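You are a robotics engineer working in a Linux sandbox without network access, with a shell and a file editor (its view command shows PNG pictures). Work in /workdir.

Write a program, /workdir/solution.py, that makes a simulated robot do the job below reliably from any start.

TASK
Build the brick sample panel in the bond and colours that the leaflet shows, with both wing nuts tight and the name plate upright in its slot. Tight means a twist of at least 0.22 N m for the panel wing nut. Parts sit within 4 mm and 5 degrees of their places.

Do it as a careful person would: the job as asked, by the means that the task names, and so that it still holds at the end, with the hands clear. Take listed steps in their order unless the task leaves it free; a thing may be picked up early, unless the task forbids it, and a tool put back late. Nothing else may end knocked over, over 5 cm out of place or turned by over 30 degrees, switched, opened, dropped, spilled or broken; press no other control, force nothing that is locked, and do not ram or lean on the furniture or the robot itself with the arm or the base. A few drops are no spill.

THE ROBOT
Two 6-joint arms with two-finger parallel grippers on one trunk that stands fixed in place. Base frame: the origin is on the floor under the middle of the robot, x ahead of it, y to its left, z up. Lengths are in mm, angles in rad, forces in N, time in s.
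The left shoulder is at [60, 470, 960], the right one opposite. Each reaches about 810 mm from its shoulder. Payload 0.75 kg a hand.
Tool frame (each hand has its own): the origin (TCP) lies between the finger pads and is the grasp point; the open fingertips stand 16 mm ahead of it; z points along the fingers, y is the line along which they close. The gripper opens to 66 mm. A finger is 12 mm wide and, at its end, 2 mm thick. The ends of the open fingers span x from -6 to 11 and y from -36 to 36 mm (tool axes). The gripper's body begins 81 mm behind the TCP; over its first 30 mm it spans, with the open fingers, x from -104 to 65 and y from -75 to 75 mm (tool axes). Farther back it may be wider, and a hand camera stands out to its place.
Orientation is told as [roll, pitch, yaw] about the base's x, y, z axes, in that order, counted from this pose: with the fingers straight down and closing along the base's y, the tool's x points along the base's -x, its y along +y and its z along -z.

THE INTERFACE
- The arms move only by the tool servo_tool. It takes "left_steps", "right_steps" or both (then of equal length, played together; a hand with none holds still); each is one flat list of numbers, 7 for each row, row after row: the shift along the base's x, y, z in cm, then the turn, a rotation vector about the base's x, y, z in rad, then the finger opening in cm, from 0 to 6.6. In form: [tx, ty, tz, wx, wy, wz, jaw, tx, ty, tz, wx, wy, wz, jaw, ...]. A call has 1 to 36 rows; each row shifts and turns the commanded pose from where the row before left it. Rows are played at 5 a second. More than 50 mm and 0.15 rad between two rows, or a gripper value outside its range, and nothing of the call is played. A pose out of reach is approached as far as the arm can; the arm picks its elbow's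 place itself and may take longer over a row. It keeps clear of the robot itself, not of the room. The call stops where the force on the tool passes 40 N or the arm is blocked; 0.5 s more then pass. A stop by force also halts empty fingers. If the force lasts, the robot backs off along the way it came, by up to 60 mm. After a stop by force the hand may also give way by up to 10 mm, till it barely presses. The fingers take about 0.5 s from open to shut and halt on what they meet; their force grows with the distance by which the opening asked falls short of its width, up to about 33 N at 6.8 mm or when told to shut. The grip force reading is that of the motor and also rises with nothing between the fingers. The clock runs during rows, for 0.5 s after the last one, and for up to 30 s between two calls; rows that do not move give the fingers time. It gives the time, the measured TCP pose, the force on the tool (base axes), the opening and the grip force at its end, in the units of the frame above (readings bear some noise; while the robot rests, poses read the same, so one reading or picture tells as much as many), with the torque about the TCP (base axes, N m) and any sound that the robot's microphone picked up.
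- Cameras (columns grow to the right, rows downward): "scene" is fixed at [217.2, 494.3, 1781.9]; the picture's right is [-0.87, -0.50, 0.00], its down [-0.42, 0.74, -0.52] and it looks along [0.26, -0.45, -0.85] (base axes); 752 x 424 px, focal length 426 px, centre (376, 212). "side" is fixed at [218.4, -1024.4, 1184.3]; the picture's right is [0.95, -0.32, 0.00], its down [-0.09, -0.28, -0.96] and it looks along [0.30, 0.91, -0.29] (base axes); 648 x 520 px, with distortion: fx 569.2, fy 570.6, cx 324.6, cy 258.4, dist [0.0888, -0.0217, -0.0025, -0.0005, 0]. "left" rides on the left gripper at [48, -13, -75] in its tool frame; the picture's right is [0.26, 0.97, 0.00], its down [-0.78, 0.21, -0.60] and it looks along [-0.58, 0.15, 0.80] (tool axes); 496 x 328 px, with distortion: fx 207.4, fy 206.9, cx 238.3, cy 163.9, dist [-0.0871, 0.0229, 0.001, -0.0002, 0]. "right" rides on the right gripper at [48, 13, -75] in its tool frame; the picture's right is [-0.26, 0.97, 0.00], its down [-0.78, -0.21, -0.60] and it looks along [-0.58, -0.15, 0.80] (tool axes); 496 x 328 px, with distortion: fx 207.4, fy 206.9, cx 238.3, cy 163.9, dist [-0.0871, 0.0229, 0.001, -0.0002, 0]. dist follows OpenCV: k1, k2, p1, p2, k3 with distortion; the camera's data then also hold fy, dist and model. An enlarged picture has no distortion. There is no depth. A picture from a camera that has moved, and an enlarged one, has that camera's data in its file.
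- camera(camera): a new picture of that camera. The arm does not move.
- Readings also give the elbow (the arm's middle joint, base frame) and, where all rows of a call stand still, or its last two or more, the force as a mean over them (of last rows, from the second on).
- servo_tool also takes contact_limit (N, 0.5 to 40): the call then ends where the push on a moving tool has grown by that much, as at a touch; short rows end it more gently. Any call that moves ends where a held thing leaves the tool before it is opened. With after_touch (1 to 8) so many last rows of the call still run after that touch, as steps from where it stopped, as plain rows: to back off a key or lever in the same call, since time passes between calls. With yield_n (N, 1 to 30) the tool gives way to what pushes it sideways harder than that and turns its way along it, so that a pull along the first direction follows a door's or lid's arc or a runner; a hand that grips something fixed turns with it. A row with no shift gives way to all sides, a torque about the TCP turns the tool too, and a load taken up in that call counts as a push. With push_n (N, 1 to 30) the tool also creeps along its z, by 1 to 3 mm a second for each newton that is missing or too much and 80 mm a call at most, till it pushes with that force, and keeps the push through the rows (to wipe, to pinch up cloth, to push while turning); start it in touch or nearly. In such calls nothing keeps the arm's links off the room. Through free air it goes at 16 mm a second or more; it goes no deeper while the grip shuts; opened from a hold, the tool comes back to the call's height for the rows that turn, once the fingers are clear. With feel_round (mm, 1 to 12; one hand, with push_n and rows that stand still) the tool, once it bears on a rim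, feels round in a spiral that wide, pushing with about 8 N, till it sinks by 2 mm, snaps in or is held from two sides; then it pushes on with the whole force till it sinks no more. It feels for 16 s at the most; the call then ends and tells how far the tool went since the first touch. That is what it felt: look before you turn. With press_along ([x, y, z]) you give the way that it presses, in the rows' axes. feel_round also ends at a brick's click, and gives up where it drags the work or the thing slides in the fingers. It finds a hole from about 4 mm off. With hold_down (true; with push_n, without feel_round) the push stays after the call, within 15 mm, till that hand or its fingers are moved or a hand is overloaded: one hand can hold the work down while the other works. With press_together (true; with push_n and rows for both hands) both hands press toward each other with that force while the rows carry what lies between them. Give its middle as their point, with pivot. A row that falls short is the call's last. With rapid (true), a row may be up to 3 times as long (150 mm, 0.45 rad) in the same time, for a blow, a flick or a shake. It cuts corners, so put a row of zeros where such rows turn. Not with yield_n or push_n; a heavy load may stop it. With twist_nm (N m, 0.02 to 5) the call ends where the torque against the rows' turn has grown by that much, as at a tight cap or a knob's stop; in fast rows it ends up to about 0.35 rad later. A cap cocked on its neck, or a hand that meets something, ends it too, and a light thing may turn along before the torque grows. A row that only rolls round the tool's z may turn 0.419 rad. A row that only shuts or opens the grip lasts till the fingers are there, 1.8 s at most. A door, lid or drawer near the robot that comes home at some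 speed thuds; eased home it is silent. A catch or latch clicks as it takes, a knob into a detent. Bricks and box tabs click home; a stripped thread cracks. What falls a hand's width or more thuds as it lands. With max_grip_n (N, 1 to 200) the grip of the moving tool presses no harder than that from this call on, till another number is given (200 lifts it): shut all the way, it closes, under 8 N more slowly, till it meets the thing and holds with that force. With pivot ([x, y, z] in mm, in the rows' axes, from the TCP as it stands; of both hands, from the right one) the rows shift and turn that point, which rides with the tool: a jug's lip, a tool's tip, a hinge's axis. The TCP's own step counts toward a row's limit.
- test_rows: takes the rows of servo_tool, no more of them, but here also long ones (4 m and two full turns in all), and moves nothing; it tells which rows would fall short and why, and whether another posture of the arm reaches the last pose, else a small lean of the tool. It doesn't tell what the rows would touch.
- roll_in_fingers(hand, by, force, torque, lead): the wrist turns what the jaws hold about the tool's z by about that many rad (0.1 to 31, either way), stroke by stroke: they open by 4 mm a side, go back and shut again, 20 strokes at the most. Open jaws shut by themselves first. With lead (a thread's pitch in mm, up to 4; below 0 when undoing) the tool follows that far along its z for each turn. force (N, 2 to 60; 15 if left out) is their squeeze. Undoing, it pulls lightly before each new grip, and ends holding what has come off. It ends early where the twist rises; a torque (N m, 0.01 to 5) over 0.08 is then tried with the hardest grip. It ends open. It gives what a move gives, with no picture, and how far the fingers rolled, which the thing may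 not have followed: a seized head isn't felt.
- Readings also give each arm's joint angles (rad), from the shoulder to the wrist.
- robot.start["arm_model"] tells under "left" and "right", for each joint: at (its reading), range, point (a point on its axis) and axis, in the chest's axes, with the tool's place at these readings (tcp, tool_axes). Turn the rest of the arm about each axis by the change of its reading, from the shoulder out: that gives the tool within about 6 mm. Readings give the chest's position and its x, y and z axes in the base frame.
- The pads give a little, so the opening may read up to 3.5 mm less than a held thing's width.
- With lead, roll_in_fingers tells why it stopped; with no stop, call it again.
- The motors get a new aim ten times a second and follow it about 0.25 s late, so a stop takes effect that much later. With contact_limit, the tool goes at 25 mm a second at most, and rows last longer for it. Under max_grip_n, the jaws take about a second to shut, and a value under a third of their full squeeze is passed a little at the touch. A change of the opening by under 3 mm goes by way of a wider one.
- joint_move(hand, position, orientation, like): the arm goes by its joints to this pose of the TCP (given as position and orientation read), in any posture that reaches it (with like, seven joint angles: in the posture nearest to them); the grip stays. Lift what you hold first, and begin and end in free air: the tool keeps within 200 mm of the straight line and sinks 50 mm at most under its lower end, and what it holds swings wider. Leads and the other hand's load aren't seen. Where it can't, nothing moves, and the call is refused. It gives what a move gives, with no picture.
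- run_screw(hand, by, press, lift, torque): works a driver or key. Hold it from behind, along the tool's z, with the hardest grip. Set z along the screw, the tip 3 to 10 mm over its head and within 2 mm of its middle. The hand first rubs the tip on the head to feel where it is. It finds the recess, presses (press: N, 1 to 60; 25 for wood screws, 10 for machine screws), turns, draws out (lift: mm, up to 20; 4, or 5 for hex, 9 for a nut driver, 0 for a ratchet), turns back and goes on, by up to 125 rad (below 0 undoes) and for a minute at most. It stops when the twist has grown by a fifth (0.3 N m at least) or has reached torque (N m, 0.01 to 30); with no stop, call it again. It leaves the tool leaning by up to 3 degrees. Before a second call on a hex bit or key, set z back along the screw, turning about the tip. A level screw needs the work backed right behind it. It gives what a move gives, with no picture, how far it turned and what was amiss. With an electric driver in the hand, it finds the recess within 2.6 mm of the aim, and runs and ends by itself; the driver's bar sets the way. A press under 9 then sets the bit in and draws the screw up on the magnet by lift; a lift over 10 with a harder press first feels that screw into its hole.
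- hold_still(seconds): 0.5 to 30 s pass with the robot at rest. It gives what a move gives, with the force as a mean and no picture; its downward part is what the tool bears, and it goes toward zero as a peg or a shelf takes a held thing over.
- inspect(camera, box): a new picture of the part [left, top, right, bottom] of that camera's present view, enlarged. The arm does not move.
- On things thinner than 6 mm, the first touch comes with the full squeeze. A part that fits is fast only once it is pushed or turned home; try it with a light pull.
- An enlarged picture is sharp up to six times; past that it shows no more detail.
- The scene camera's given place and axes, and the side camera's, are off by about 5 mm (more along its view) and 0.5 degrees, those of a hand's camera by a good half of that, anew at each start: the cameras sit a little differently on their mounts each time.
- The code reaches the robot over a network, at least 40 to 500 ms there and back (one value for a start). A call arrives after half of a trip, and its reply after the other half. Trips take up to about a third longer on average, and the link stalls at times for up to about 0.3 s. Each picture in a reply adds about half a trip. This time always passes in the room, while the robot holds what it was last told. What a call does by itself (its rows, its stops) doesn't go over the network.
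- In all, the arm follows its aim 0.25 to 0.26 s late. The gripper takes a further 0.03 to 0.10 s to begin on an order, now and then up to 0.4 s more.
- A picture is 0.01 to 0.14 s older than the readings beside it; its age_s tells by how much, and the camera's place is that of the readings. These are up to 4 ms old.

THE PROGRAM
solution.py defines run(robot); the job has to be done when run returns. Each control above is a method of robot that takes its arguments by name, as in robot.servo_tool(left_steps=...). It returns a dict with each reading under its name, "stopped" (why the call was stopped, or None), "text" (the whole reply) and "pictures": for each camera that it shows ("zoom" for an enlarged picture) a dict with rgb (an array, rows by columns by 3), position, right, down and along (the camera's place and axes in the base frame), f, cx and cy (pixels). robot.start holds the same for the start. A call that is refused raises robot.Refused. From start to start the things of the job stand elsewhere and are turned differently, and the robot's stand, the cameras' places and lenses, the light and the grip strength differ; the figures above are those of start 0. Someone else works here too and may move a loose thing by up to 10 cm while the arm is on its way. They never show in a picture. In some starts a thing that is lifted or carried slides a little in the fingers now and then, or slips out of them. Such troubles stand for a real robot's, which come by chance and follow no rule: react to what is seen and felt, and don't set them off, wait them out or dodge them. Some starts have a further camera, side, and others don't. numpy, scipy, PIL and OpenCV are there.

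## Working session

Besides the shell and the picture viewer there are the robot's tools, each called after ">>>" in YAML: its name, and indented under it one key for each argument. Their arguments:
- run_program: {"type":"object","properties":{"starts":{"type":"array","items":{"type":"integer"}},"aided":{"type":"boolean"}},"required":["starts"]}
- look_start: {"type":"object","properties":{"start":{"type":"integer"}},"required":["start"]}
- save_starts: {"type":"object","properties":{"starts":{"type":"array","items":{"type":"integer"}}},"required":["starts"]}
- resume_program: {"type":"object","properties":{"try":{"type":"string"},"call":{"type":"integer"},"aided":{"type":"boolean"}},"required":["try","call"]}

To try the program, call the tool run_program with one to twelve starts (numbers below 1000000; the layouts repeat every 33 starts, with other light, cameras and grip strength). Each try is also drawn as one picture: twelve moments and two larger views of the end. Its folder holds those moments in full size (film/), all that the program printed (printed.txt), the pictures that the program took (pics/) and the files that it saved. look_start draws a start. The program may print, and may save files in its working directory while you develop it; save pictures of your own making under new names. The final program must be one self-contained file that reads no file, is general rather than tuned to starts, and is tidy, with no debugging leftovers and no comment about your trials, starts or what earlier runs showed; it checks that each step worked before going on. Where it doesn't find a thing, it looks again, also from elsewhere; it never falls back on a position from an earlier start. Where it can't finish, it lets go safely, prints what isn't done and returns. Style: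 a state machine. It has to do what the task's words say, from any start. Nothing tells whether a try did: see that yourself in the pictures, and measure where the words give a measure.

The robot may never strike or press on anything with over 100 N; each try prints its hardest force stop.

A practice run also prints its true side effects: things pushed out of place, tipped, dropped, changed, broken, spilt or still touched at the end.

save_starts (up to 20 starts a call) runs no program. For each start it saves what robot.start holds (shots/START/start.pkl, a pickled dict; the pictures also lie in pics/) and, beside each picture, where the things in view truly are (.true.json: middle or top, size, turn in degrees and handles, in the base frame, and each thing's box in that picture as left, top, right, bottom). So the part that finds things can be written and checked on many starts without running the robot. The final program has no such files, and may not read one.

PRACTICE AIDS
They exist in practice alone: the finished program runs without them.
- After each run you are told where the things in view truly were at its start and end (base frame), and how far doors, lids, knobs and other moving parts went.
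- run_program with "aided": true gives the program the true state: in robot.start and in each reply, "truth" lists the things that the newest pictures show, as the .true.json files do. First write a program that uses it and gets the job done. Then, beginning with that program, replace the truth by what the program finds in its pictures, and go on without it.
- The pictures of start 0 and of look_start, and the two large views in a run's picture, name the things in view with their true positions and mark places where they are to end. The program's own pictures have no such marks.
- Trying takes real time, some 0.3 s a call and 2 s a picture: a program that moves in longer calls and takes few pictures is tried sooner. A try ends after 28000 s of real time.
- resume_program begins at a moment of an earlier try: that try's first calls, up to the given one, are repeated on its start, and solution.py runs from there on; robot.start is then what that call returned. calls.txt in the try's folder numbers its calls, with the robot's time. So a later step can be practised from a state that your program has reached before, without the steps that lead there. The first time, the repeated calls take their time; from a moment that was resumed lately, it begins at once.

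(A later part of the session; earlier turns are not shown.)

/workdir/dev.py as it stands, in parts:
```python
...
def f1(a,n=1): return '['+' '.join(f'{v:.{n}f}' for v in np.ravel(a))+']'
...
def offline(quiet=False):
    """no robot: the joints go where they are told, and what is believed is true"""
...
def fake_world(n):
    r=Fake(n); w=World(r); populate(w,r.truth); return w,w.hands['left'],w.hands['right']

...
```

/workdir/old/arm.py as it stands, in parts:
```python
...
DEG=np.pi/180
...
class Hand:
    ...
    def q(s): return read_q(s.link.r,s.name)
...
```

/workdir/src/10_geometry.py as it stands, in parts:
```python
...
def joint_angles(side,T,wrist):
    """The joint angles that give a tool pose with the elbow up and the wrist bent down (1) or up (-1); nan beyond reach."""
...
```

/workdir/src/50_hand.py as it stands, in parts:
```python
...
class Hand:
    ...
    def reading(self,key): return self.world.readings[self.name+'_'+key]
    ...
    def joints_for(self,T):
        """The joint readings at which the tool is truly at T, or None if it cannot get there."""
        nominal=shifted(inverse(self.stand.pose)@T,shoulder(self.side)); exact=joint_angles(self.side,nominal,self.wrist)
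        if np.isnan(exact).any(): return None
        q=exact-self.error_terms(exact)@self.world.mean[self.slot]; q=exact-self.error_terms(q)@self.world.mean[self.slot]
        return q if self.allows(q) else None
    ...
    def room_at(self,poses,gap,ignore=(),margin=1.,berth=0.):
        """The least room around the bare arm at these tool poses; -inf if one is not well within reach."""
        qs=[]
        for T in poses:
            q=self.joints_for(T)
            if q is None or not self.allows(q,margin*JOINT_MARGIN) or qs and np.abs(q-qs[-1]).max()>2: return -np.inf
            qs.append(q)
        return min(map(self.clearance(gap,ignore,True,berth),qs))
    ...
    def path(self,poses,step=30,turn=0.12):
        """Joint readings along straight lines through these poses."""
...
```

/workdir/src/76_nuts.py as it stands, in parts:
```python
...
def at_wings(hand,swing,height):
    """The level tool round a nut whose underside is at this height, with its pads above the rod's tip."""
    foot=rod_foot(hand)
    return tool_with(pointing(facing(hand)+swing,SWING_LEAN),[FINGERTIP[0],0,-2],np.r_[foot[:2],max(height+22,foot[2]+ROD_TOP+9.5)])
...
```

```bash
cd /workdir && cat src/76_nuts.py src/80_job.py; echo ------; cat sol_full.py; echo -----; cat solution.py; echo ----; cat lib.py; echo ----; cat dev.py
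```

```text
# A wing nut. No wrist gets above the rods, so a level hand swings round the rod, a quarter turn at a time,
# with the wings in turn along its fingers and across them.
SWING_LEAN,SWING,SWING_JAW,PITCH,TWIST,MOST_STROKES=87*DEG,45*DEG,58.,1.25,0.4,45
def bend_wrist(hand,way,jaw):
    """Takes the wrist through its straight posture, in the free air near the hand's home."""
    if hand.wrist!=way:
        q=np.array([0.25,-0.25,2.05,0,0.3*hand.wrist,0]); hand.travel(hand.pose_at(q),jaw)
        hand.play(list(np.linspace(hand.q,hand.q*[1,1,1,1,-1,1],5)[1:]))
    if hand.wrist!=way: raise Trouble(f'the {hand.name} wrist does not bend over')
def rod_foot(hand): return apply(hand.world.base.pose,[0,hand.side*ROD_Y,0])
def facing(hand): return azimuth_to(hand,rod_foot(hand))
def at_wings(hand,swing,height):
    """The level tool round a nut whose underside is at this height, with its pads above the rod's tip."""
    foot=rod_foot(hand)
    return tool_with(pointing(facing(hand)+swing,SWING_LEAN),[FINGERTIP[0],0,-2],np.r_[foot[:2],max(height+22,foot[2]+ROD_TOP+9.5)])
def nut_grips(leans): return [tool_with(pointing(azimuth,lean*DEG),FINGERTIP-7*EZ,17*EZ) for lean in leans for azimuth in (0,np.pi)]
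def hub_grips():
    return [top_grip(HUB_HEIGHT,HUB_HEIGHT-2-5.4*abs(np.sin(tilt)),tilt,side) for tilt in np.array([25,-25,40,-40,0])*DEG for side in (1,-1)]

class NutStep(Step):
    def __init__(self,world,name):
        super().__init__(world,'nut',f'the {name} wing nut'); self.hand=world.hands[name]; self.tight=False
    def seat(self): return self.world.base.pose@place(0,self.hand.side*ROD_Y,course_floor(len(COURSES)))
    def focus(self): return rod_foot(self.hand)+ROD_TOP*EZ,90
    def height(self): return self.part.pose[2,3]-self.seat()[2,3]
    def fetch(self):
        nearest=min(self.stock(),key=lambda nut:norm(nut.pose[:3,3]-shoulder(self.hand.side)))
        grips=[grip for grip in nut_grips((48,52,42,36,30)) if self.swing_in(grip)>0]
        self.part=fetch(self.hand,[nearest],grips,lambda hand:nut_grips((30,15,45,0))+hub_grips())
    def on_rod(self,swing,z,grip=None):
        """The tool's pose when the nut in this grip, or the one that is held, is upright at z over the rod's tip."""
        tip=rod_foot(self.hand)+ROD_TOP*EZ; T=place(*tip+z*EZ)@(inverse(self.part.local) if grip is None else grip)
        return turned(T,rz(facing(self.hand)+swing-np.arctan2(T[1,2],T[0,2])),tip)
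    def swing_in(self,grip):
        """How far to each side the hand can swing round the rod in this grip."""
        for swing in np.arange(30,5,-5)*DEG:
            poses=[self.on_rod(swing,z,grip) for z in (20,-8)]+[back(self.on_rod(-swing,-8,grip),distance) for distance in (0,45)]
            if self.hand.room_at(poses,54)>2: return swing
        return 0.
    def fit(self):
        self.start_on_rod(); self.run_down()
    def start_on_rod(self):
        world,hand,nut=self.world,self.hand,self.part; tip=rod_foot(hand)+ROD_TOP*EZ
        swing=self.swing_in(inverse(nut.local)); dbg.say('swing',swing/DEG)
        def look(): self.look(); dbg.say('nut',nut.pose[:3,3]-tip,tilt_of(nut.pose)/DEG,nut.match); dbg.true(nut)
        watch(hand.other,[tip,tip+30*EZ],tip+[-130,-170*hand.side,50],room_needed(hand,[self.on_rod(k*swing,z) for k in (-1,1) for z in (0,60)]))
        hand.travel(self.on_rod(swing,20)); nut.loosen(pad_doubt(inverse(nut.local),2,5)); look()
        for _ in range(4):
            hand.settle(self.on_rod(swing,4),[nut.local[:3,3]],0.7,3); look(); hand.settle(self.on_rod(swing,3),[nut.local[:3,3]],0.7,2)
            hand.move(self.on_rod(swing,-9),step=3,touch=True); nut.loosen(pad_doubt(inverse(nut.local),1,3)); look()
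            if nut.pose[2,3]<tip[2]-1.5 and norm(nut.pose[:2,3]-tip[:2])<2.5: break
        else: raise Trouble('the wing nut does not go on its rod')
        hand.move(self.on_rod(-swing,-9),touch=True); dbg.state(hand,'turned')
        let_go(hand,place(*tip-6*EZ,yaw_of(nut.pose)),doubt_of((0.3,0.3,1.5),(1,1,6)),world.base)
        hand.grip(54); hand.move(back(hand.pose,45),step=15,touch=True); look()
    def run_down(self):
        """Turns the nut till it has stalled on the rail in two strokes on end."""
        world,hand,nut=self.world,self.hand,self.part; stalls=0
        hand.other.travel(home(hand.other)); bend_wrist(hand,-1,SWING_JAW)
        hand.travel(back(at_wings(hand,0,nut.pose[2,3]+5),60),SWING_JAW); self.find_nut(); hand.move(at_wings(hand,0,nut.pose[2,3]),step=20)
        for number in range(MOST_STROKES):
            stalled=self.stroke(stalls>0); hand.play([hand.q]*2+self.arc(min(self.square(),SWING)),SWING_JAW)
            if stalled or self.height()<2 or number%4==0: stalled=self.find_nut()>20*DEG or stalled
            stalls=stalls+1 if stalled and self.height()<2.5 else 0
            if stalls==2: break
        self.tight=stalls==2
        hand.move(back(hand.pose,60),step=20); bend_wrist(hand,1,SWING_JAW)
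    def swing(self): return wrap(np.arctan2(*self.hand.pose[1::-1,2])-facing(self.hand))
    def square(self):
        """The swing at which the pads lie square to the wings."""
        return wrap(yaw_of(self.part.pose)-facing(self.hand)-25*DEG,np.pi/2)+25*DEG
    def arc(self,end,turn=0.135):
        hand=self.hand; swings=np.linspace(self.swing(),end,int(abs(end-self.swing())/turn)+2)[1:]
        qs=[hand.joints_for(at_wings(hand,swing,self.part.pose[2,3])) for swing in swings]
        if any(q is None for q in qs): raise Trouble(f'the {hand.name} hand cannot swing round the rod')
        return qs
    def stroke(self,slowly):
        """Shuts the fingers on the nut and turns it; tells whether its twist stopped the hand."""
        hand,nut,square=self.hand,self.part,self.square(); start=min(square,SWING)
        if abs(self.swing()-start)>5*DEG: hand.play(self.arc(start))
        dbg.say('start',self.swing()/DEG,square/DEG,(hand.pose-at_wings(hand,start,nut.pose[2,3]))[:3,3],np.array(hand.reading('wrist_torque'))*100)
        arc=self.arc(max(-SWING,start-0.5),0.04) if slowly else self.arc(-SWING)
        why=hand.play([hand.q]*2+arc+arc[-1:],0,touch=True,twist_nm=TWIST); turn=self.swing()-square; dbg.state(hand,f'end at {self.swing()/DEG:.0f} {why}')
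        nut.put(nut.pose@place(0,0,turn*PITCH/2/np.pi,turn),doubt_of((0.2,0.2,0.5),(0.3,0.3,5)),self.world.base)
        return bool(why)
    def find_nut(self):
        """Looks at the nut on its rod; gives the angle by which it is not where the hand has turned it."""
        world,hand,nut=self.world,self.hand,self.part; yaw=yaw_of(nut.pose); doubt=doubt_of((0.2,0.2,0.8),(0.3,0.3,5))
        poses=[place(*rod_foot(hand)[:2],max(nut.pose[2,3],self.seat()[2,3]),yaw+turn) for turn in np.arange(0,180,15)*DEG]
        nut.put(poses[0],doubt/2,world.base); world.locate(nut,poses,doubt,{hand.name:world.picture(hand.name)})
        dbg.say('height',self.height(),'lag',wrap(yaw_of(nut.pose)-yaw,np.pi)/DEG,nut.match); dbg.true(nut)
        return abs(wrap(yaw_of(nut.pose)-yaw,np.pi))
    def check(self): return self.tight
    def passable(self): return self.tight
    def mend(self): self.run_down()
# The job as a state machine
def panel_steps(world):
    for course,kinds in enumerate(COURSES):
        slips=[SlipStep(world,course,number) for number in range(len(kinds))]
        yield from slips+[RailStep(world,course,slips)]

class Job:
    """Each state is a method that returns the next state. A trouble in any state leads to recover."""
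    def __init__(self,robot):
        self.world=world=World(robot); self.troubles=0
        self.steps=[*panel_steps(world),PlateStep(world),NutStep(world,'right'),NutStep(world,'left')]
    @property
    def step(self): return self.steps[0]
    def run(self):
        state=self.start
        while state is not None:
            try: dbg.say('STATE',state.__name__,self.steps and self.step.name); state=state()
            except (Trouble,self.world.robot.Refused) as trouble:
                print(f'Trouble: {trouble}'); dbg.trouble(self); state=self.after_trouble(state)
        for step in self.steps: print(f'Not done: {step.name}')
    def after_trouble(self,state):
        if state in (self.give_up,self.finish): return self.finish if state==self.give_up else None
        self.troubles+=1; self.step.troubles+=1
        return self.recover if self.step.troubles<=4 and self.troubles<=12 else self.give_up
    def start(self):
        for hand in self.world.hands.values():
            self.world.learn(hand.name,self.world.lenses[hand.name],hand.fingers); hand.take_over()
        return self.survey
    def survey(self):
        survey(self.world)
        return self.choose
    def choose(self):
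        if not self.steps: return self.finish
        part=self.step.part
        if part not in self.world.things: return self.review if self.step.below else self.fetch
        return self.check if part.parent is self.world.base else self.fit if part.parent is self.step.hand else self.fetch
    def review(self):
        """Before a rail goes on, looks whether its slips still stand, and takes up again the step of one that does not."""
        self.world.look('scene',*self.step.focus()); dbg.say('review',*[step.part.match for step in self.step.below])
        doubtful=[step for step in self.step.below if step.part.match is not None and step.part.match<0.18]
        self.step.below=[]; self.steps[:0]=doubtful
        return self.choose
    def fetch(self):
        self.step.fetch()
        return self.fit
    def fit(self):
        self.step.fit()
        return self.check
    def check(self):
        if not self.step.check():
            if self.step.mends<2: return self.mend
            if not self.step.passable(): return self.give_up
        self.steps.pop(0); dbg.mark(self.world)
        return self.choose
    def mend(self):
        self.step.mends+=1; self.step.mend()
        return self.check
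    def recover(self):
        """Keeps a part that is still held for fitting, for another try; else clears the hands and looks over the table."""
        for hand in self.world.hands.values(): drop_lost(hand)
        step=self.step
        if step.part is not None and step.part.parent in (step.hand,self.world.base) and step.part in self.world.things: return self.choose
        for hand in self.world.hands.values(): clear(hand)
        return self.survey
    def give_up(self):
        for hand in self.world.hands.values(): drop_lost(hand); clear(hand)
        return self.finish
    def finish(self):
        for hand in self.world.hands.values(): hand.travel(home(hand))
        return None

def drop_lost(hand):
    """Forgets a thing that has left the fingers."""
    if has_lost(hand): hand.world.things.remove(hand.held); hand.load=0.
def clear(hand):
    """Leaves a hand empty, a little back from where it was and with its wrist bent the usual way."""
    if hand.held is not None: set_aside(hand,lambda spot:True)
    elif hand.jaw==0 and hand.gap>1.5: hand.grip(hand.gap+14)
    if hand.clearance()(hand.q)<10: hand.move(back(hand.pose,40),step=15,touch=True)
    bend_wrist(hand,1,None)
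def run(robot): Job(robot).run()
------
import sys; sys.path.insert(0,'/workdir')
from dev import *
def run(robot): session(robot,test)
def test(robot): Job(robot).run()
-----
import sys; sys.path.insert(0,'/workdir')
from dev import *
def run(robot): session(robot,test)
def test(robot):
    w,L,R=begin(robot)
    rail=sorted(loose(w,['rail']),key=lambda t:t.pose[0,3])[0]
    try: draw_near(R,rail,rail_grips(R,[40]))
    except Trouble: dbg.say(traceback.format_exc()[-600:])
    lib.MOST_STROKES=30
    st=NutStep(w,'right'); st.fetch(); st.fit()
----
"""development loader: all parts of src in one namespace, with the logging hooks"""
import glob as _g
class _Quiet:
    def __getattr__(self,k): return lambda *a,**k: None
class _Dbg:
    to=_Quiet()
    def __getattr__(self,k): return getattr(self.to,k)
dbg=_Dbg()
for _f in sorted(_g.glob('/workdir/src/*.py')): exec(compile(open(_f).read(),_f,'exec'),globals())
----
import lib,pickle,time,glob,json,os,traceback
from lib import *
np.set_printoptions(precision=2,suppress=True,linewidth=220)
def f1(a,n=1): return '['+' '.join(f'{v:.{n}f}' for v in np.ravel(a))+']'
class Log:
    def __init__(s,n=0,pics=True): s.f=open('log.txt','w'); s.n=n; s.k=0; s.rec=[]; s.truth=None; s.t=0; s.pics=pics; s.t0=time.time(); s.pic=None; s.w=None
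    def say(s,*a): print(f'#{s.n} {s.t:.0f}s',*[f1(x) if isinstance(x,np.ndarray) else round(x,2) if isinstance(x,float) else x for x in a],file=s.f,flush=True)
    def called(s,w,c,a,r):
        s.n+=1; s.t=r.get('time',s.t); s.w=w
        if r.get('truth'): s.truth=r['truth']
        for p in r.get('pictures',{}).values(): s.pic=p
        extra=[l for l in r['text'].split('\n') if not l.startswith(('time','left_','right_','chest','pictures','truth','left joints','right joints','taken','stops so')) and 'an f, cx' not in l]
        if extra: s.say('TEXT',str(extra)[:260])
    def keep(s,w,name,view,tag=''):
        d=dict(view=view.__dict__|{'rgb':view.rgb.astype(np.uint8)},cam=name,tag=tag,eye=w.cameras[name].pose,scene=[(b.kind,b.pose) for b in w.bodies()],truth=s.truth,
            r={a:b for a,b in w.readings.items() if a not in('pictures','text','arm_model','truth')},n=s.n,load={h:w.hands[h].load for h in SIDE})
        pickle.dump(d,open(f'shot{s.k:03d}.pkl','wb')); s.k+=1; return s.k-1
    def learnt(s,w,name,view,start,quality,n,size):
        k=s.keep(w,name,view); now=w.mean; B=[w.hands[h] for h in SIDE if h==name]+[t for t in w.things if t.parent in w.hands.values()]
        after=[b.pose for b in B]; w.mean=start; before=[b.pose for b in B]; w.mean=now
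        s.say('look',k,name,f'q{quality:.2f} n{n} x{size:.1f}',*[f"{getattr(b,'kind','hand')}{f1(difference(a,c)[:3])}{f1(difference(a,c)[3:]/DEG)}"+(f' m{b.match:.2f}' if getattr(b,'match',None) is not None else '') for b,a,c in zip(B,before,after)])
    def played(s,h,start,qs,direction,touch,why):
        s.rec.append(dict(h=h.name,start=start,goal=qs[-1],q=h.q,aim=h.aim,d=direction,touch=touch,why=why,load=h.load,n=len(qs),F=h.reading('force'),M=h.reading('wrist_torque'),lag=h.lag.copy()))
    def snap(s,w,name,at=None,span=None,tag=''): s.say('snap',s.keep(w,name,w.picture(name,None if at is None else np.array(at,float),span),tag),name,tag)
    def state(s,h,tag=''): s.say(tag,h.name,h.pose[:3,3],'q',f1(h.q,2),'F',f1(h.reading('force')),'M',f1(h.reading('wrist_torque'),2),'gap',h.gap,h.reading('gripper_force'))
    def true(s,thing,tag=''):
        c=apply(thing.pose,(thing.shape.low+thing.shape.high)/2); name={'full':'brick slip','half':'half brick slip','rail':'joint rail','plate':'name plate','nut':'panel wing nut'}[thing.kind.split()[0]]
        t=min([t for t in s.truth or [] if t['name']==name],key=lambda t:norm(t['centre']-c),default=None)
        s.say(tag,thing.kind,'est',c,f'yaw {yaw_of(thing.pose)/DEG:.1f} tilt {tilt_of(thing.pose)/DEG:.1f}',*(('| true',f1(t['centre'],0),wrap(t['yaw']+90,180),t['tilt']) if t and norm(t['centre']-c)<120 else ()))
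    def mark(s,obj,tag=''):
        w=getattr(obj,'world',obj); keep=w.robot,w.readings; w.robot=None; w.readings={a:b for a,b in w.readings.items() if a!='pictures'}
        pickle.dump(obj,open(f'state{s.n:04d}.pkl','wb')); w.robot,w.readings=keep; s.say('MARK',tag,f'real {time.time()-s.t0:.0f}s')
    def rated(s,*a): pass
    def trouble(s,job): s.say('TROUBLE',traceback.format_exc()[-700:]); s.snap(job.world,'scene',tag='trouble')
    def close(s): pickle.dump(s.rec,open('rec.pkl','wb'))
def restore(robot,run,n):
    obj=pickle.load(open(glob.glob(f'/workdir/runs/{run}*/state{n:04d}.pkl')[0],'rb')); w=getattr(obj,'world',obj); w.robot=robot
    if 'left_position' in robot.start: w.readings=robot.start
    dbg.to.n=n; return obj
def session(robot,f):
    dbg.to=Log(); dbg.to.truth=robot.start.get('truth')
    try: f(robot)
    except Exception: dbg.say(traceback.format_exc()[-900:]); dbg.to.w and dbg.mark(dbg.to.w,'crash')
    finally: dbg.close()
def populate(w,truth,doubt=1.0):
    pl=[t for t in truth if t['name']=='name plate'][0]['centre']; B=place(pl[0]-20,pl[1]-335,740)
    w.base=w.add('base',B,lying(0.3,0.03)); w.table.parent,w.table.offset=w.base,np.eye(4); w.add('leaflet',place(35,-290,0),lying(15,2),w.base); rank={}
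    for t in sorted(truth,key=lambda t:t['centre'][0]):
        T=place(*t['centre'][:2],740,wrap(np.radians(t['yaw']+90),np.pi)); left=t['centre'][1]>0; d=lying(0.4*doubt,0.35*doubt)
        if t['name']=='brick slip':
            k=rank[left]=rank.get(left,-1)+1; w.add('full '+(['buff','brown','brown'],['brown','red','brown'])[left][k],T,d)
        if t['name']=='half brick slip': w.add('half '+('red' if left else 'buff'),T,d)
        if t['name']=='joint rail': w.add('rail',T,d)
        if t['name']=='name plate': w.add('plate',frame(p=HOLDER_FLOOR*EZ),doubt_of((0.4,0.7,0.2),(0.1,2,0.4)),w.add('holder',T,d))
        if t['name']=='panel wing nut': w.add('nut',T,d)
def begin(robot):
    w=World(robot); populate(w,robot.start['truth'])
    for h in w.hands.values(): w.learn(h.name,w.lenses[h.name],h.fingers)
    for n in w.lenses: w.learn(n,w.lenses[n])
    for h in w.hands.values(): h.take_over()
    return w,w.hands['left'],w.hands['right']
def last(k=-1): return sorted(glob.glob('/workdir/runs/*'))[k]
def rundir(run): return last() if run=='-' else glob.glob(f'/workdir/runs/{run}*')[0]
def load(run,i):
    d=pickle.load(open(f'{rundir(run)}/shot{i:03d}.pkl','rb')); v=View.__new__(View); v.__dict__.update(d['view']); v.rgb=v.rgb.astype(np.float32); d['view']=v; return d
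def draw(view,eye,scene,scale=1.5,edges=True,gain=1,black=False):
    im=cv2.resize(np.clip(view.rgb[:,:,::-1]*gain,0,255).astype(np.uint8),None,fx=scale,fy=scale,interpolation=cv2.INTER_CUBIC if scale>1 else cv2.INTER_AREA)
    if edges:
        p=Pieces(view,eye,scene,range(len(scene)))
        if len(p):
            for n,h,k in zip(p.middle,p.half,matches(*p.steps(4,3))):
                a,b=[tuple((((view.pixel(n+s*h*0.6)+0.5)*scale-0.5)*16).astype(int)) for s in (-1,1)]
                cv2.line(im,a,b,(0,255,0) if k>0.25 else (255,0,255),1,cv2.LINE_AA,4)
    if black:
        px=np.mgrid[2:view.size[0]:6,2:view.size[1]:6].reshape(2,-1).T; k=cast(scene,eye[:3,3],view.rays(eye,px))[1]
        for kind,col in (('black',(0,128,255)),('paper',(255,128,0))):
            for q in px[k==PAINT[kind]]: cv2.circle(im,tuple((q*scale).astype(int)),1,col,-1)
    return im
class Fake:
    """offline robot that only has a start"""
    def __init__(s,n): s.start=pickle.load(open(f'/workdir/shots/{n}/start.pkl','rb')); s.truth=[]; seen=set(); [ (s.truth.append(t),seen.add(str(t['centre']))) for f in sorted(glob.glob(f'/workdir/shots/{n}/pics/*.true.json')) for t in json.load(open(f))['things'] if str(t['centre']) not in seen]

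def offline(quiet=False):
    """no robot: the joints go where they are told, and what is believed is true"""
    class Off(Log):
        def __init__(s): s.n=0; s.t=0; s.truth=None; s.rec=[]; s.w=None; s.looks=0
        def say(s,*a):
            if not quiet: print(f'{s.t:.0f}s',*[f1(x) if isinstance(x,np.ndarray) else round(x,2) if isinstance(x,float) else x for x in a])
        def mark(s,*a): pass
        def snap(s,*a,**k): pass
        def true(s,*a): pass
        def state(s,*a): pass
        def trouble(s,job): print(traceback.format_exc()[-700:])
        def close(s): pass
    dbg.to=Off()
    def send(h,aims,jaws,**o):
        r=h.world.readings=dict(h.world.readings); dbg.to.t+=0.7+0.2*len(h.rows(aims,jaws)); r['time']+=1; h.aim,h.jaw=aims[-1],jaws[-1]; gap=h.jaw; dbg.to.w=h.world
        for t in h.world.things:
            if t.kind.split()[0] in MASS:
                T=inverse(t.pose)@h.pose; line=apply(T,FINGERTIP-4*EZ+np.arange(-35,35,0.25)[:,None]*EY)
                inside=((line>t.shape.low)&(line<t.shape.high)).all(1)
                if inside[90:190].any(): gap=max(gap,inside.sum()/4,20 if t.kind[:4]=='half' else 0)
        r[h.name+'_finger_gap']=gap
    def play(h,qs,jaw=None,touch=False,**o):
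        aims=list(qs); h.aim=h.q; h.world.readings=dict(h.world.readings); h.world.readings[h.name+'_joint angles']=np.insert(qs[-1],2,0)
        return send(h,aims,np.broadcast_to(h.jaw if jaw is None else jaw,len(qs)))
    def learn(w,*a,**k):
        dbg.to.looks+=1
        for t in w.things: t.match=0.7
        return 0.7
    def locate(w,thing,poses,doubt,views): thing.match=0.7
    lib.hue_of=lambda *a:None
    World.locate=locate
    Hand.come_to_rest=lambda h:None
    Hand.send,Hand.play,Hand.take_over,World.learn,World.picture=send,play,lambda h:None,learn,lambda *a,**k:None
def fake_world(n):
    r=Fake(n); w=World(r); populate(w,r.truth); return w,w.hands['left'],w.hands['right']

def ld(run,i):
    d=pickle.load(open(f'/workdir/runs/{run}/shot{i:03d}.pkl','rb')); v=View.__new__(View); v.__dict__.update(d['view']); v.rgb=v.rgb.astype(np.float32); d['view']=v; return d
```

```bash
cd /workdir && grep -nE "start |end at|height|TEXT|nut est" runs/049_start37/log.txt | cut -c1-230 | tail -120; cat runs/049_start37/printed.txt | tail -20
```

```text
22:#12 24s seen nut est [654.0 -494.4 751.5] yaw -25.9 tilt 0.0 | true [654 -494 751] -26.0 0
28:#22 41s to put nut est [415.9 -1.9 777.2] yaw 0.3 tilt 0.5 | true [416 -2 777] 0.0 0
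30:#27 50s put nut est [415.2 0.6 751.5] yaw -0.2 tilt 0.0 | true [415 0 751] 0.0 0
35:#29 55s seen nut est [414.4 0.0 751.5] yaw -0.2 tilt 0.0 | true [415 0 751] 0.0 0
43:#41 76s  nut est [672.9 -268.8 1053.5] yaw 48.7 tilt 1.6 | true [672 -267 1055] 48.0 1
47:#46 82s  nut est [669.8 -268.2 1035.8] yaw 49.4 tilt 0.1 | true [669 -267 1037] 48.0 2
51:#50 87s  nut est [669.7 -268.6 1025.9] yaw 49.3 tilt 1.9 | true [669 -268 1027] 48.0 4
56:#55 95s  nut est [670.3 -268.6 1023.0] yaw -12.6 tilt 0.5 | true [670 -269 1025] -12.0 0
59:#60 109s height 5.2 lag 0.55 0.43
60:#60 109s  nut est [670.1 -268.5 1023.1] yaw -12.1 tilt 0.0 | true [670 -269 1025] -12.0 0
61:#62 114s start 44.6 59.63 [-0.1 -3.4 -2.2] [-1.0 4.0 -4.0]
62:#63 119s TEXT ['stopped in row 12 (right hand): the torque grew by the amount asked; the commanded pose is now the measured one']
63:#64 120s end at -12 stopped in row 12 (right hand): the torque grew by the amount asked; the commanded pose is now the measured one right [670.7 -267.8 1035.3] q [0.41 0.48 1.63 0.62 -0.57 -0.49] F [-9.9 -2.9 0.1] M [-0.06 0.38
66:#66 122s height 4.97 lag -1.08 0.4
67:#66 122s  nut est [670.2 -268.5 1022.9] yaw -85.2 tilt 0.0 | true [670 -268 1024] -85.0 0
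68:#66 122s start -12.34 -13.44 [0.6 -1.1 2.2] [1.0 -9.0 -7.0]
69:#67 126s end at -45 None right [672.8 -268.9 1039.5] q [0.58 0.70 1.22 1.45 -1.06 -1.19] F [-4.3 -3.8 2.3] M [-0.04 -0.07 0.14] gap 2.9 30.3
70:#68 130s start 44.88 45.21 [0.2 -1.1 -1.5] [-1.0 0.0 -7.0]
71:#69 135s end at -45 None right [672.5 -269.6 1035.0] q [0.58 0.70 1.22 1.45 -1.07 -1.20] F [-6.1 -3.2 -0.4] M [-0.14 0.02 0.16] gap 35.7 29.9
72:#70 139s start 44.71 44.97 [1.4 -1.3 -1.3] [4.0 2.0 -6.0]
73:#71 144s end at -45 None right [673.1 -270.3 1034.8] q [0.58 0.70 1.22 1.45 -1.06 -1.18] F [-0.4 -3.2 0.0] M [-0.05 -0.15 0.14] gap 2.9 30.1
74:#72 148s start 45.08 45.02 [0.1 -0.7 0.8] [-1.0 2.0 -6.0]
75:#73 153s end at -45 None right [672.1 -269.6 1035.8] q [0.59 0.70 1.22 1.46 -1.07 -1.20] F [-7.8 -5.2 0.4] M [-0.08 0.01 0.20] gap 36.2 29.9
78:#75 157s height 4.01 lag -0.45 0.42
79:#75 157s  nut est [670.4 -268.5 1021.9] yaw -27.4 tilt 0.0 | true [670 -269 1023] -28.0 0
80:#75 157s start 44.86 44.31 [-0.8 0.9 0.4] [3.0 2.0 -8.0]
81:#76 163s end at -45 None right [672.6 -269.1 1036.7] q [0.58 0.70 1.21 1.46 -1.07 -1.19] F [-5.1 -3.3 0.6] M [-0.07 -0.05 0.13] gap 3.0 30.1
82:#77 167s start 44.82 44.88 [-0.9 -0.7 0.2] [5.0 3.0 -7.0]
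83:#78 172s end at -45 None right [671.4 -268.8 1036.0] q [0.59 0.70 1.22 1.46 -1.06 -1.19] F [-7.0 -3.4 0.2] M [-0.11 0.00 0.15] gap 36.4 30.0
84:#79 176s start 45.09 45.07 [0.7 -0.2 -0.4] [3.0 2.0 -7.0]
85:#80 180s end at -45 None right [672.9 -269.6 1035.4] q [0.58 0.70 1.22 1.46 -1.06 -1.19] F [-4.1 -3.3 1.1] M [0.00 -0.09 0.15] gap 2.9 30.2
86:#81 185s start 44.93 45.12 [0.3 0.6 -0.1] [4.0 0.0 -8.0]
87:#82 190s end at -45 None right [672.3 -268.9 1034.6] q [0.58 0.70 1.22 1.46 -1.06 -1.19] F [-4.0 -3.7 -0.4] M [-0.02 -0.03 0.17] gap 35.8 30.2
90:#84 194s height 2.72 lag -0.89 0.44
91:#84 194s  nut est [670.5 -268.5 1020.6] yaw -27.6 tilt 0.0 | true [670 -269 1022] -28.0 0
92:#84 194s start 45.05 44.15 [-0.7 -0.4 -1.0] [-2.0 2.0 -6.0]
93:#85 199s end at -45 None right [672.1 -269.4 1034.0] q [0.59 0.71 1.21 1.46 -1.07 -1.19] F [-5.4 -3.5 0.7] M [-0.02 0.08 0.21] gap 2.9 30.5
94:#86 203s start 44.69 44.64 [-0.0 0.6 1.4] [2.0 0.0 -7.0]
95:#87 208s end at -45 None right [672.8 -270.1 1035.6] q [0.58 0.70 1.22 1.45 -1.06 -1.19] F [-1.7 -2.7 0.8] M [-0.17 -0.07 0.13] gap 35.4 29.9
96:#88 212s start 44.89 44.97 [0.3 0.4 0.0] [4.0 3.0 -6.0]
97:#89 218s end at -45 None right [673.1 -270.4 1033.4] q [0.58 0.71 1.21 1.46 -1.07 -1.19] F [-5.8 -3.6 -0.4] M [0.04 -0.04 0.17] gap 2.6 29.8
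100:#91 222s height 1.0 lag -0.88 0.36
101:#91 222s  nut est [670.5 -268.5 1018.9] yaw 62.1 tilt 0.1 | true [670 -268 1021] 63.0 0
102:#91 222s start 44.75 43.83 [-0.7 1.2 -0.1] [1.0 2.0 -5.0]
103:#92 228s end at -45 None right [672.0 -268.9 1034.1] q [0.58 0.71 1.22 1.45 -1.07 -1.18] F [-4.0 -3.2 0.6] M [-0.07 -0.03 0.16] gap 35.7 30.5
106:#94 232s height 1.4 lag -1.94 0.4
107:#94 232s  nut est [670.5 -268.5 1019.3] yaw -28.8 tilt 0.0 | true [670 -269 1021] -29.0 0
108:#94 232s start 44.77 42.94 [0.6 -1.7 -0.7] [6.0 2.0 -5.0]
109:#95 239s end at -45 None right [671.9 -269.4 1032.0] q [0.59 0.71 1.21 1.46 -1.07 -1.19] F [-11.9 -5.8 -0.8] M [-0.07 0.00 0.18] gap 2.8 29.7
112:#97 243s height 0.93 lag -0.49 0.34
113:#97 243s  nut est [670.5 -268.5 1018.8] yaw -117.7 tilt 0.1 | true [670 -268 1021] 63.0 0
114:#97 243s start 44.67 44.04 [0.7 -0.0 0.5] [3.0 1.0 -7.0]
115:#98 248s end at -45 None right [673.5 -271.1 1034.6] q [0.58 0.71 1.21 1.45 -1.06 -1.19] F [-0.7 -2.5 0.9] M [-0.13 -0.05 0.13] gap 35.7 30.2
118:#100 252s height 1.15 lag -1.01 0.48
119:#100 252s  nut est [670.5 -268.5 1019.1] yaw 152.1 tilt 0.0 | true [670 -269 1020] -28.0 0
120:#100 252s start 44.98 43.84 [-0.2 -0.8 -0.5] [1.0 0.0 -3.0]
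121:#101 257s end at -45 None right [672.6 -270.4 1034.4] q [0.58 0.70 1.22 1.45 -1.06 -1.18] F [-2.9 -2.9 1.0] M [-0.03 -0.07 0.11] gap 2.9 30.3
124:#103 261s height 0.39 lag -0.9 0.33
125:#103 261s  nut est [670.5 -268.5 1018.3] yaw 62.4 tilt 0.1 | true [670 -269 1020] 64.0 0
126:#103 261s start 44.89 44.12 [-0.2 0.5 0.1] [1.0 2.0 -9.0]
127:#104 266s end at -45 None right [673.1 -270.3 1034.9] q [0.58 0.71 1.21 1.46 -1.06 -1.19] F [-3.8 -3.8 -0.1] M [-0.14 -0.06 0.15] gap 35.6 30.5
130:#106 270s height 0.52 lag 0.38 0.47
131:#106 270s  nut est [670.6 -268.5 1018.5] yaw -26.4 tilt 0.0 | true [670 -269 1020] -27.0 0
132:#106 270s start 44.81 45.29 [0.1 -0.3 -0.2] [1.0 1.0 -10.0]
133:#107 275s end at -45 None right [672.9 -271.3 1033.3] q [0.58 0.71 1.21 1.46 -1.07 -1.19] F [-4.4 -4.4 0.6] M [-0.08 -0.14 0.14] gap 3.1 30.1
136:#109 279s height -0.09 lag -0.75 0.35
137:#109 279s  nut est [670.6 -268.5 1017.8] yaw -117.9 tilt 0.1 | true [670 -269 1019] 63.0 0
138:#109 279s start 44.61 43.84 [-0.5 0.1 0.8] [4.0 2.0 -7.0]
139:#110 285s end at -45 None right [672.9 -270.7 1034.6] q [0.58 0.71 1.21 1.46 -1.07 -1.20] F [-4.5 -3.2 1.5] M [-0.18 0.14 0.16] gap 35.6 30.0
142:#112 289s height -0.31 lag 0.65 0.46
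143:#112 289s  nut est [670.7 -268.5 1017.6] yaw 153.7 tilt 0.0 | true [670 -269 1019] -27.0 0
144:#112 289s start 44.81 45.41 [-0.4 -0.3 -1.2] [3.0 -1.0 -14.0]
145:#113 295s end at -45 None right [672.8 -271.0 1033.8] q [0.58 0.71 1.21 1.46 -1.07 -1.18] F [-5.0 -3.5 0.0] M [-0.06 -0.07 0.13] gap 3.1 29.6
148:#115 299s height -0.27 lag -0.79 0.35
149:#115 299s  nut est [670.6 -268.5 1017.6] yaw 62.2 tilt 0.1 | true [670 -269 1019] 64.0 0
150:#115 299s start 44.64 43.94 [0.1 -0.4 0.3] [4.0 1.0 -5.0]
151:#116 304s end at -45 None right [673.4 -272.3 1034.8] q [0.58 0.71 1.21 1.45 -1.06 -1.19] F [-4.5 -3.2 1.9] M [-0.10 0.12 0.14] gap 35.6 29.7
154:#118 308s height -0.27 lag 0.48 0.48
155:#118 308s  nut est [670.7 -268.5 1017.7] yaw -26.5 tilt 0.0 | true [670 -269 1018] -27.0 0
156:#118 308s start 44.6 45.2 [-0.5 -0.2 -0.9] [0.0 0.0 -7.0]
157:#119 314s end at -46 None right [673.2 -271.5 1034.0] q [0.58 0.71 1.20 1.46 -1.07 -1.19] F [-5.8 -4.1 0.4] M [-0.08 0.00 0.16] gap 2.8 30.0
160:#121 318s height -0.91 lag -0.58 0.37
161:#121 318s  nut est [670.6 -268.4 1017.0] yaw -117.9 tilt 0.0 | true [670 -269 1018] 63.0 0
162:#121 318s start 44.61 43.81 [0.7 -1.4 1.2] [3.0 2.0 -5.0]
163:#122 323s end at -45 None right [673.5 -271.5 1035.1] q [0.58 0.71 1.21 1.46 -1.07 -1.20] F [-2.3 -4.2 1.3] M [-0.09 0.08 0.19] gap 35.7 29.5
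166:#124 327s height -0.09 lag -2.27 0.5
167:#124 327s  nut est [670.7 -268.4 1017.8] yaw 150.7 tilt 0.0 | true [670 -269 1018] -30.0 0
168:#124 327s start 44.68 42.45 [-0.9 1.3 0.2] [-2.0 -3.0 -7.0]
169:#125 332s end at -45 None right [674.2 -272.6 1034.1] q [0.58 0.71 1.20 1.46 -1.06 -1.20] F [-4.2 -4.4 0.0] M [-0.06 -0.07 0.15] gap 2.7 30.2
172:#127 336s height -1.05 lag -1.4 0.36
173:#127 336s  nut est [670.7 -268.5 1016.9] yaw 61.4 tilt 0.0 | true [670 -269 1018] 63.0 0
174:#127 336s start 44.38 43.11 [-0.1 -1.0 0.4] [3.0 1.0 -5.0]
175:#128 342s end at -45 None right [675.6 -273.8 1034.3] q [0.58 0.71 1.21 1.45 -1.06 -1.19] F [3.5 -2.1 1.0] M [-0.07 -0.05 0.32] gap 34.5 25.7
179:#130 346s height -0.95 lag 15.48 0.46
180:#130 346s  nut est [670.8 -268.5 1017.0] yaw -11.4 tilt 0.0 | true [670 -269 1017] -12.0 0
181:#130 346s start 45.05 60.33 [0.7 -0.5 0.4] [3.0 -2.0 -7.0]
182:#131 352s end at -45 None right [674.8 -272.6 1035.1] q [0.58 0.71 1.21 1.45 -1.05 -1.19] F [3.3 -2.4 1.8] M [-0.06 -0.06 0.39] gap 34.2 29.9
186:#133 356s height -0.89 lag -74.84 0.47
187:#133 356s  nut est [670.9 -268.5 1017.0] yaw -11.4 tilt 0.0 | true [670 -269 1017] -12.0 0
188:#133 356s start 45.09 60.34 [-0.5 -0.2 -0.1] [1.0 2.0 -10.0]
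189:#134 361s end at 17 None right [671.7 -265.1 1034.1] q [0.19 0.51 1.58 -0.77 -0.61 0.65] F [10.9 1.5 -2.4] M [-0.08 -0.18 1.28] gap 25.0 29.9
193:#136 363s height -1.43 lag 44.32 0.35
194:#136 363s  nut est [670.9 -268.5 1016.4] yaw -10.4 tilt 0.0 | true [670 -269 1017] -12.0 0
```

```bash
cd /workdir && ls runs/049_start37 | head -20; grep -E "MARK" runs/048*/log.txt; python3 - <<'E'
import glob,os,pickle
for run in ('049','048'):
    fs=sorted(glob.glob(f'runs/{run}*/shot*.pkl'))
    print(run,len(fs),[round(os.path.getmtime(f)-os.path.getmtime(fs[0])) for f in fs][:60])
E
nproc; sed -n 63p runs/049_start37/log.txt; tail -5 runs/049_start37/log.txt | cut -c1-300; tail -5 runs/049_start37/calls.txt | cut -c1-300
```

```text
calls.txt
film
film.png
log.txt
pics
printed.txt
rec.pkl
shot000.pkl
shot001.pkl
shot002.pkl
shot003.pkl
shot004.pkl
shot005.pkl
shot006.pkl
shot007.pkl
shot008.pkl
shot009.pkl
shot010.pkl
shot011.pkl
shot012.pkl
#44 99s MARK  real 243s
#76 141s MARK  real 342s
#122 205s MARK  real 514s
#147 241s MARK  real 609s
#178 287s MARK  real 738s
#223 352s MARK  real 924s
#271 417s MARK  real 1106s
#295 454s MARK  real 1175s
#322 493s MARK  real 1249s
#445 683s MARK  real 1908s
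049 44 [0, 0, 0, 1, 1, 2, 11, 20, 21, 30, 33, 52, 54, 62, 66, 69, 85, 86, 96, 99, 106, 108, 122, 124, 140, 158, 197, 240, 284, 297, 306, 314, 328, 340, 355, 369, 385, 402, 419, 433, 449, 469, 488, 503]
048 208 [0, 1, 17, 65, 110, 119, 135, 144, 155, 159, 207, 210, 220, 222, 228, 240, 242, 254, 258, 289, 292, 301, 307, 308, 314, 318, 322, 328, 340, 342, 348, 352, 397, 400, 404, 411, 418, 430, 433, 455, 458, 467, 469, 481, 486, 488, 511, 514, 530, 534, 564, 567, 578, 581, 588, 606, 609, 629, 635, 675]
2
#64 120s end at -12 stopped in row 12 (right hand): the torque grew by the amount asked; the commanded pose is now the measured one right [670.7 -267.8 1035.3] q [0.41 0.48 1.63 0.62 -0.57 -0.49] F [-9.9 -2.9 0.1] M [-0.06 0.38 0.09] gap 2.6 30.3
#136 363s RELOCATED 3 [0.3 1.2 -0.2 3.2 0.9 -0.0 -0.5 -1.0 -1.0 -1.0 -0.6 -0.3]
#136 363s look 43 right q0.50 n111 x2.2 hand[-0.1 -0.1 -0.3][0.2 0.2 -0.1]
#136 363s located nut [3.5]
#136 363s height -1.43 lag 44.32 0.35
#136 363s  nut est [670.9 -268.5 1016.4] yaw -10.4 tilt 0.0 | true [670 -269 1017] -12.0 0
135 362.6 s servo_tool
136 363.0 s camera
137 365.3 s servo_tool
138 367.6 s servo_tool
139 370.4 s servo_tool
```

```bash
cd /workdir && cat t9.py; cat > t16.py <<'E'
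from dev import *
offline(True)
for n in (0,16,3):
    w,L,R=fake_world(n)
    for h in (L,R):
        w.readings=dict(w.readings); q=np.array(h.reading('joint angles')); q[5]=-0.5; w.readings[h.name+'_joint angles']=q
        for sw in (-60,-55,-50,-45,45,50,55,60):
            T=at_wings(h,sw*DEG,1006); q=joint_angles(h.side,T,-1)
            print(n,h.name,sw,f1(q,2),h.joints_for(T) is not None,round(float(h.room_at([T],58)),1))
E
OMP_NUM_THREADS=1 python3 t16.py
```

```text
from dev import *
import sys
def panel(w):
    for st in panel_steps(w):
        t=loose(w,[st.kind])[0]; t.put(st.seat(),doubt_of(0.3,0.1),w.base)
for n in map(int,sys.argv[1:]):
    offline(); w,L,R=fake_world(n); panel(w); print('=====',n)
    w.add('nut',place(672,292,740,0.6) if n%2 else place(530,450,740,-0.6),lying(1,1))
    try:
        for name in ('right','left'):
            st=NutStep(w,name); st.fetch(); st.start_on_rod(); h=st.hand
            lib.MOST_STROKES=3; st.run_down()
    except Trouble: print(traceback.format_exc()[-900:])
0 left -60 [nan nan nan nan nan nan] False -inf
0 left -55 [0.21 1.16 0.34 -1.65 -1.24 1.66] False -inf
0 left -50 [0.22 0.99 0.68 -1.58 -1.13 1.48] True 23.7
0 left -45 [0.24 0.90 0.86 -1.52 -1.03 1.39] True 24.6
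0 left 45 [0.73 0.90 0.86 1.52 -1.03 -1.39] True 24.7
0 left 50 [0.75 0.99 0.68 1.58 -1.13 -1.48] True 25.3
0 left 55 [0.76 1.16 0.34 1.65 -1.24 -1.66] False -inf
0 left 60 [nan nan nan nan nan nan] False -inf
0 right -60 [0.62 0.92 0.83 1.59 -1.35 -1.40] True 23.6
0 right -55 [0.62 0.83 0.98 1.54 -1.25 -1.33] True 23.0
0 right -50 [0.60 0.77 1.11 1.49 -1.16 -1.26] True 24.1
0 right -45 [0.59 0.71 1.22 1.43 -1.07 -1.19] True 24.5
0 right 45 [0.05 0.71 1.22 -1.43 -1.07 1.19] True 24.6
0 right 50 [0.03 0.77 1.11 -1.49 -1.16 1.26] True 25.2
0 right 55 [0.02 0.83 0.98 -1.54 -1.25 1.33] True 24.5
0 right 60 [0.01 0.92 0.83 -1.59 -1.35 1.40] True 23.6
16 left -60 [0.22 0.93 0.79 -1.59 -1.34 1.42] True 24.1
16 left -55 [0.23 0.85 0.96 -1.55 -1.25 1.34] True 23.2
16 left -50 [0.24 0.78 1.09 -1.50 -1.16 1.27] True 23.3
16 left -45 [0.25 0.72 1.20 -1.43 -1.07 1.20] True 24.3
16 left 45 [0.79 0.72 1.20 1.43 -1.07 -1.20] True 24.3
16 left 50 [0.81 0.78 1.09 1.50 -1.16 -1.27] True 24.8
16 left 55 [0.82 0.85 0.96 1.55 -1.25 -1.34] True 24.7
16 left 60 [0.82 0.93 0.79 1.59 -1.34 -1.42] True 24.3
16 right -60 [0.68 0.72 1.20 1.55 -1.37 -1.23] True 23.3
16 right -55 [0.67 0.66 1.31 1.51 -1.29 -1.17] True 23.3
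16 right -50 [0.66 0.61 1.40 1.45 -1.20 -1.12] True 24.3
16 right -45 [0.64 0.56 1.49 1.38 -1.12 -1.06] True 24.7
16 right 45 [0.05 0.56 1.49 -1.38 -1.12 1.06] True 24.7
16 right 50 [0.03 0.61 1.40 -1.45 -1.20 1.12] True 24.9
16 right 55 [0.02 0.66 1.31 -1.51 -1.29 1.17] True 24.3
16 right 60 [0.01 0.72 1.20 -1.55 -1.37 1.23] True 23.3
3 left -60 [0.14 0.82 1.01 -1.57 -1.36 1.32] True 23.4
3 left -55 [0.14 0.75 1.13 -1.53 -1.27 1.25] True 23.1
3 left -50 [0.16 0.70 1.25 -1.47 -1.18 1.19] True 24.1
3 left -45 [0.17 0.64 1.34 -1.41 -1.09 1.13] True 24.7
3 left 45 [0.73 0.64 1.34 1.41 -1.09 -1.13] True 24.6
3 left 50 [0.75 0.70 1.25 1.47 -1.18 -1.19] True 25.0
3 left 55 [0.76 0.75 1.13 1.53 -1.27 -1.25] True 24.5
3 left 60 [0.77 0.82 1.01 1.57 -1.36 -1.32] True 23.6
3 right -60 [0.74 0.79 1.07 1.56 -1.36 -1.29] True 23.2
3 right -55 [0.73 0.72 1.19 1.52 -1.27 -1.23] True 24.2
3 right -50 [0.72 0.67 1.30 1.46 -1.18 -1.17] True 24.6
3 right -45 [0.71 0.62 1.39 1.40 -1.10 -1.11] True 25.0
3 right 45 [0.14 0.62 1.39 -1.40 -1.10 1.11] True 25.0
3 right 50 [0.12 0.67 1.30 -1.46 -1.18 1.17] True 24.4
3 right 55 [0.11 0.72 1.19 -1.52 -1.27 1.23] True 23.5
3 right 60 [0.10 0.79 1.07 -1.56 -1.36 1.29] True 23.0
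```

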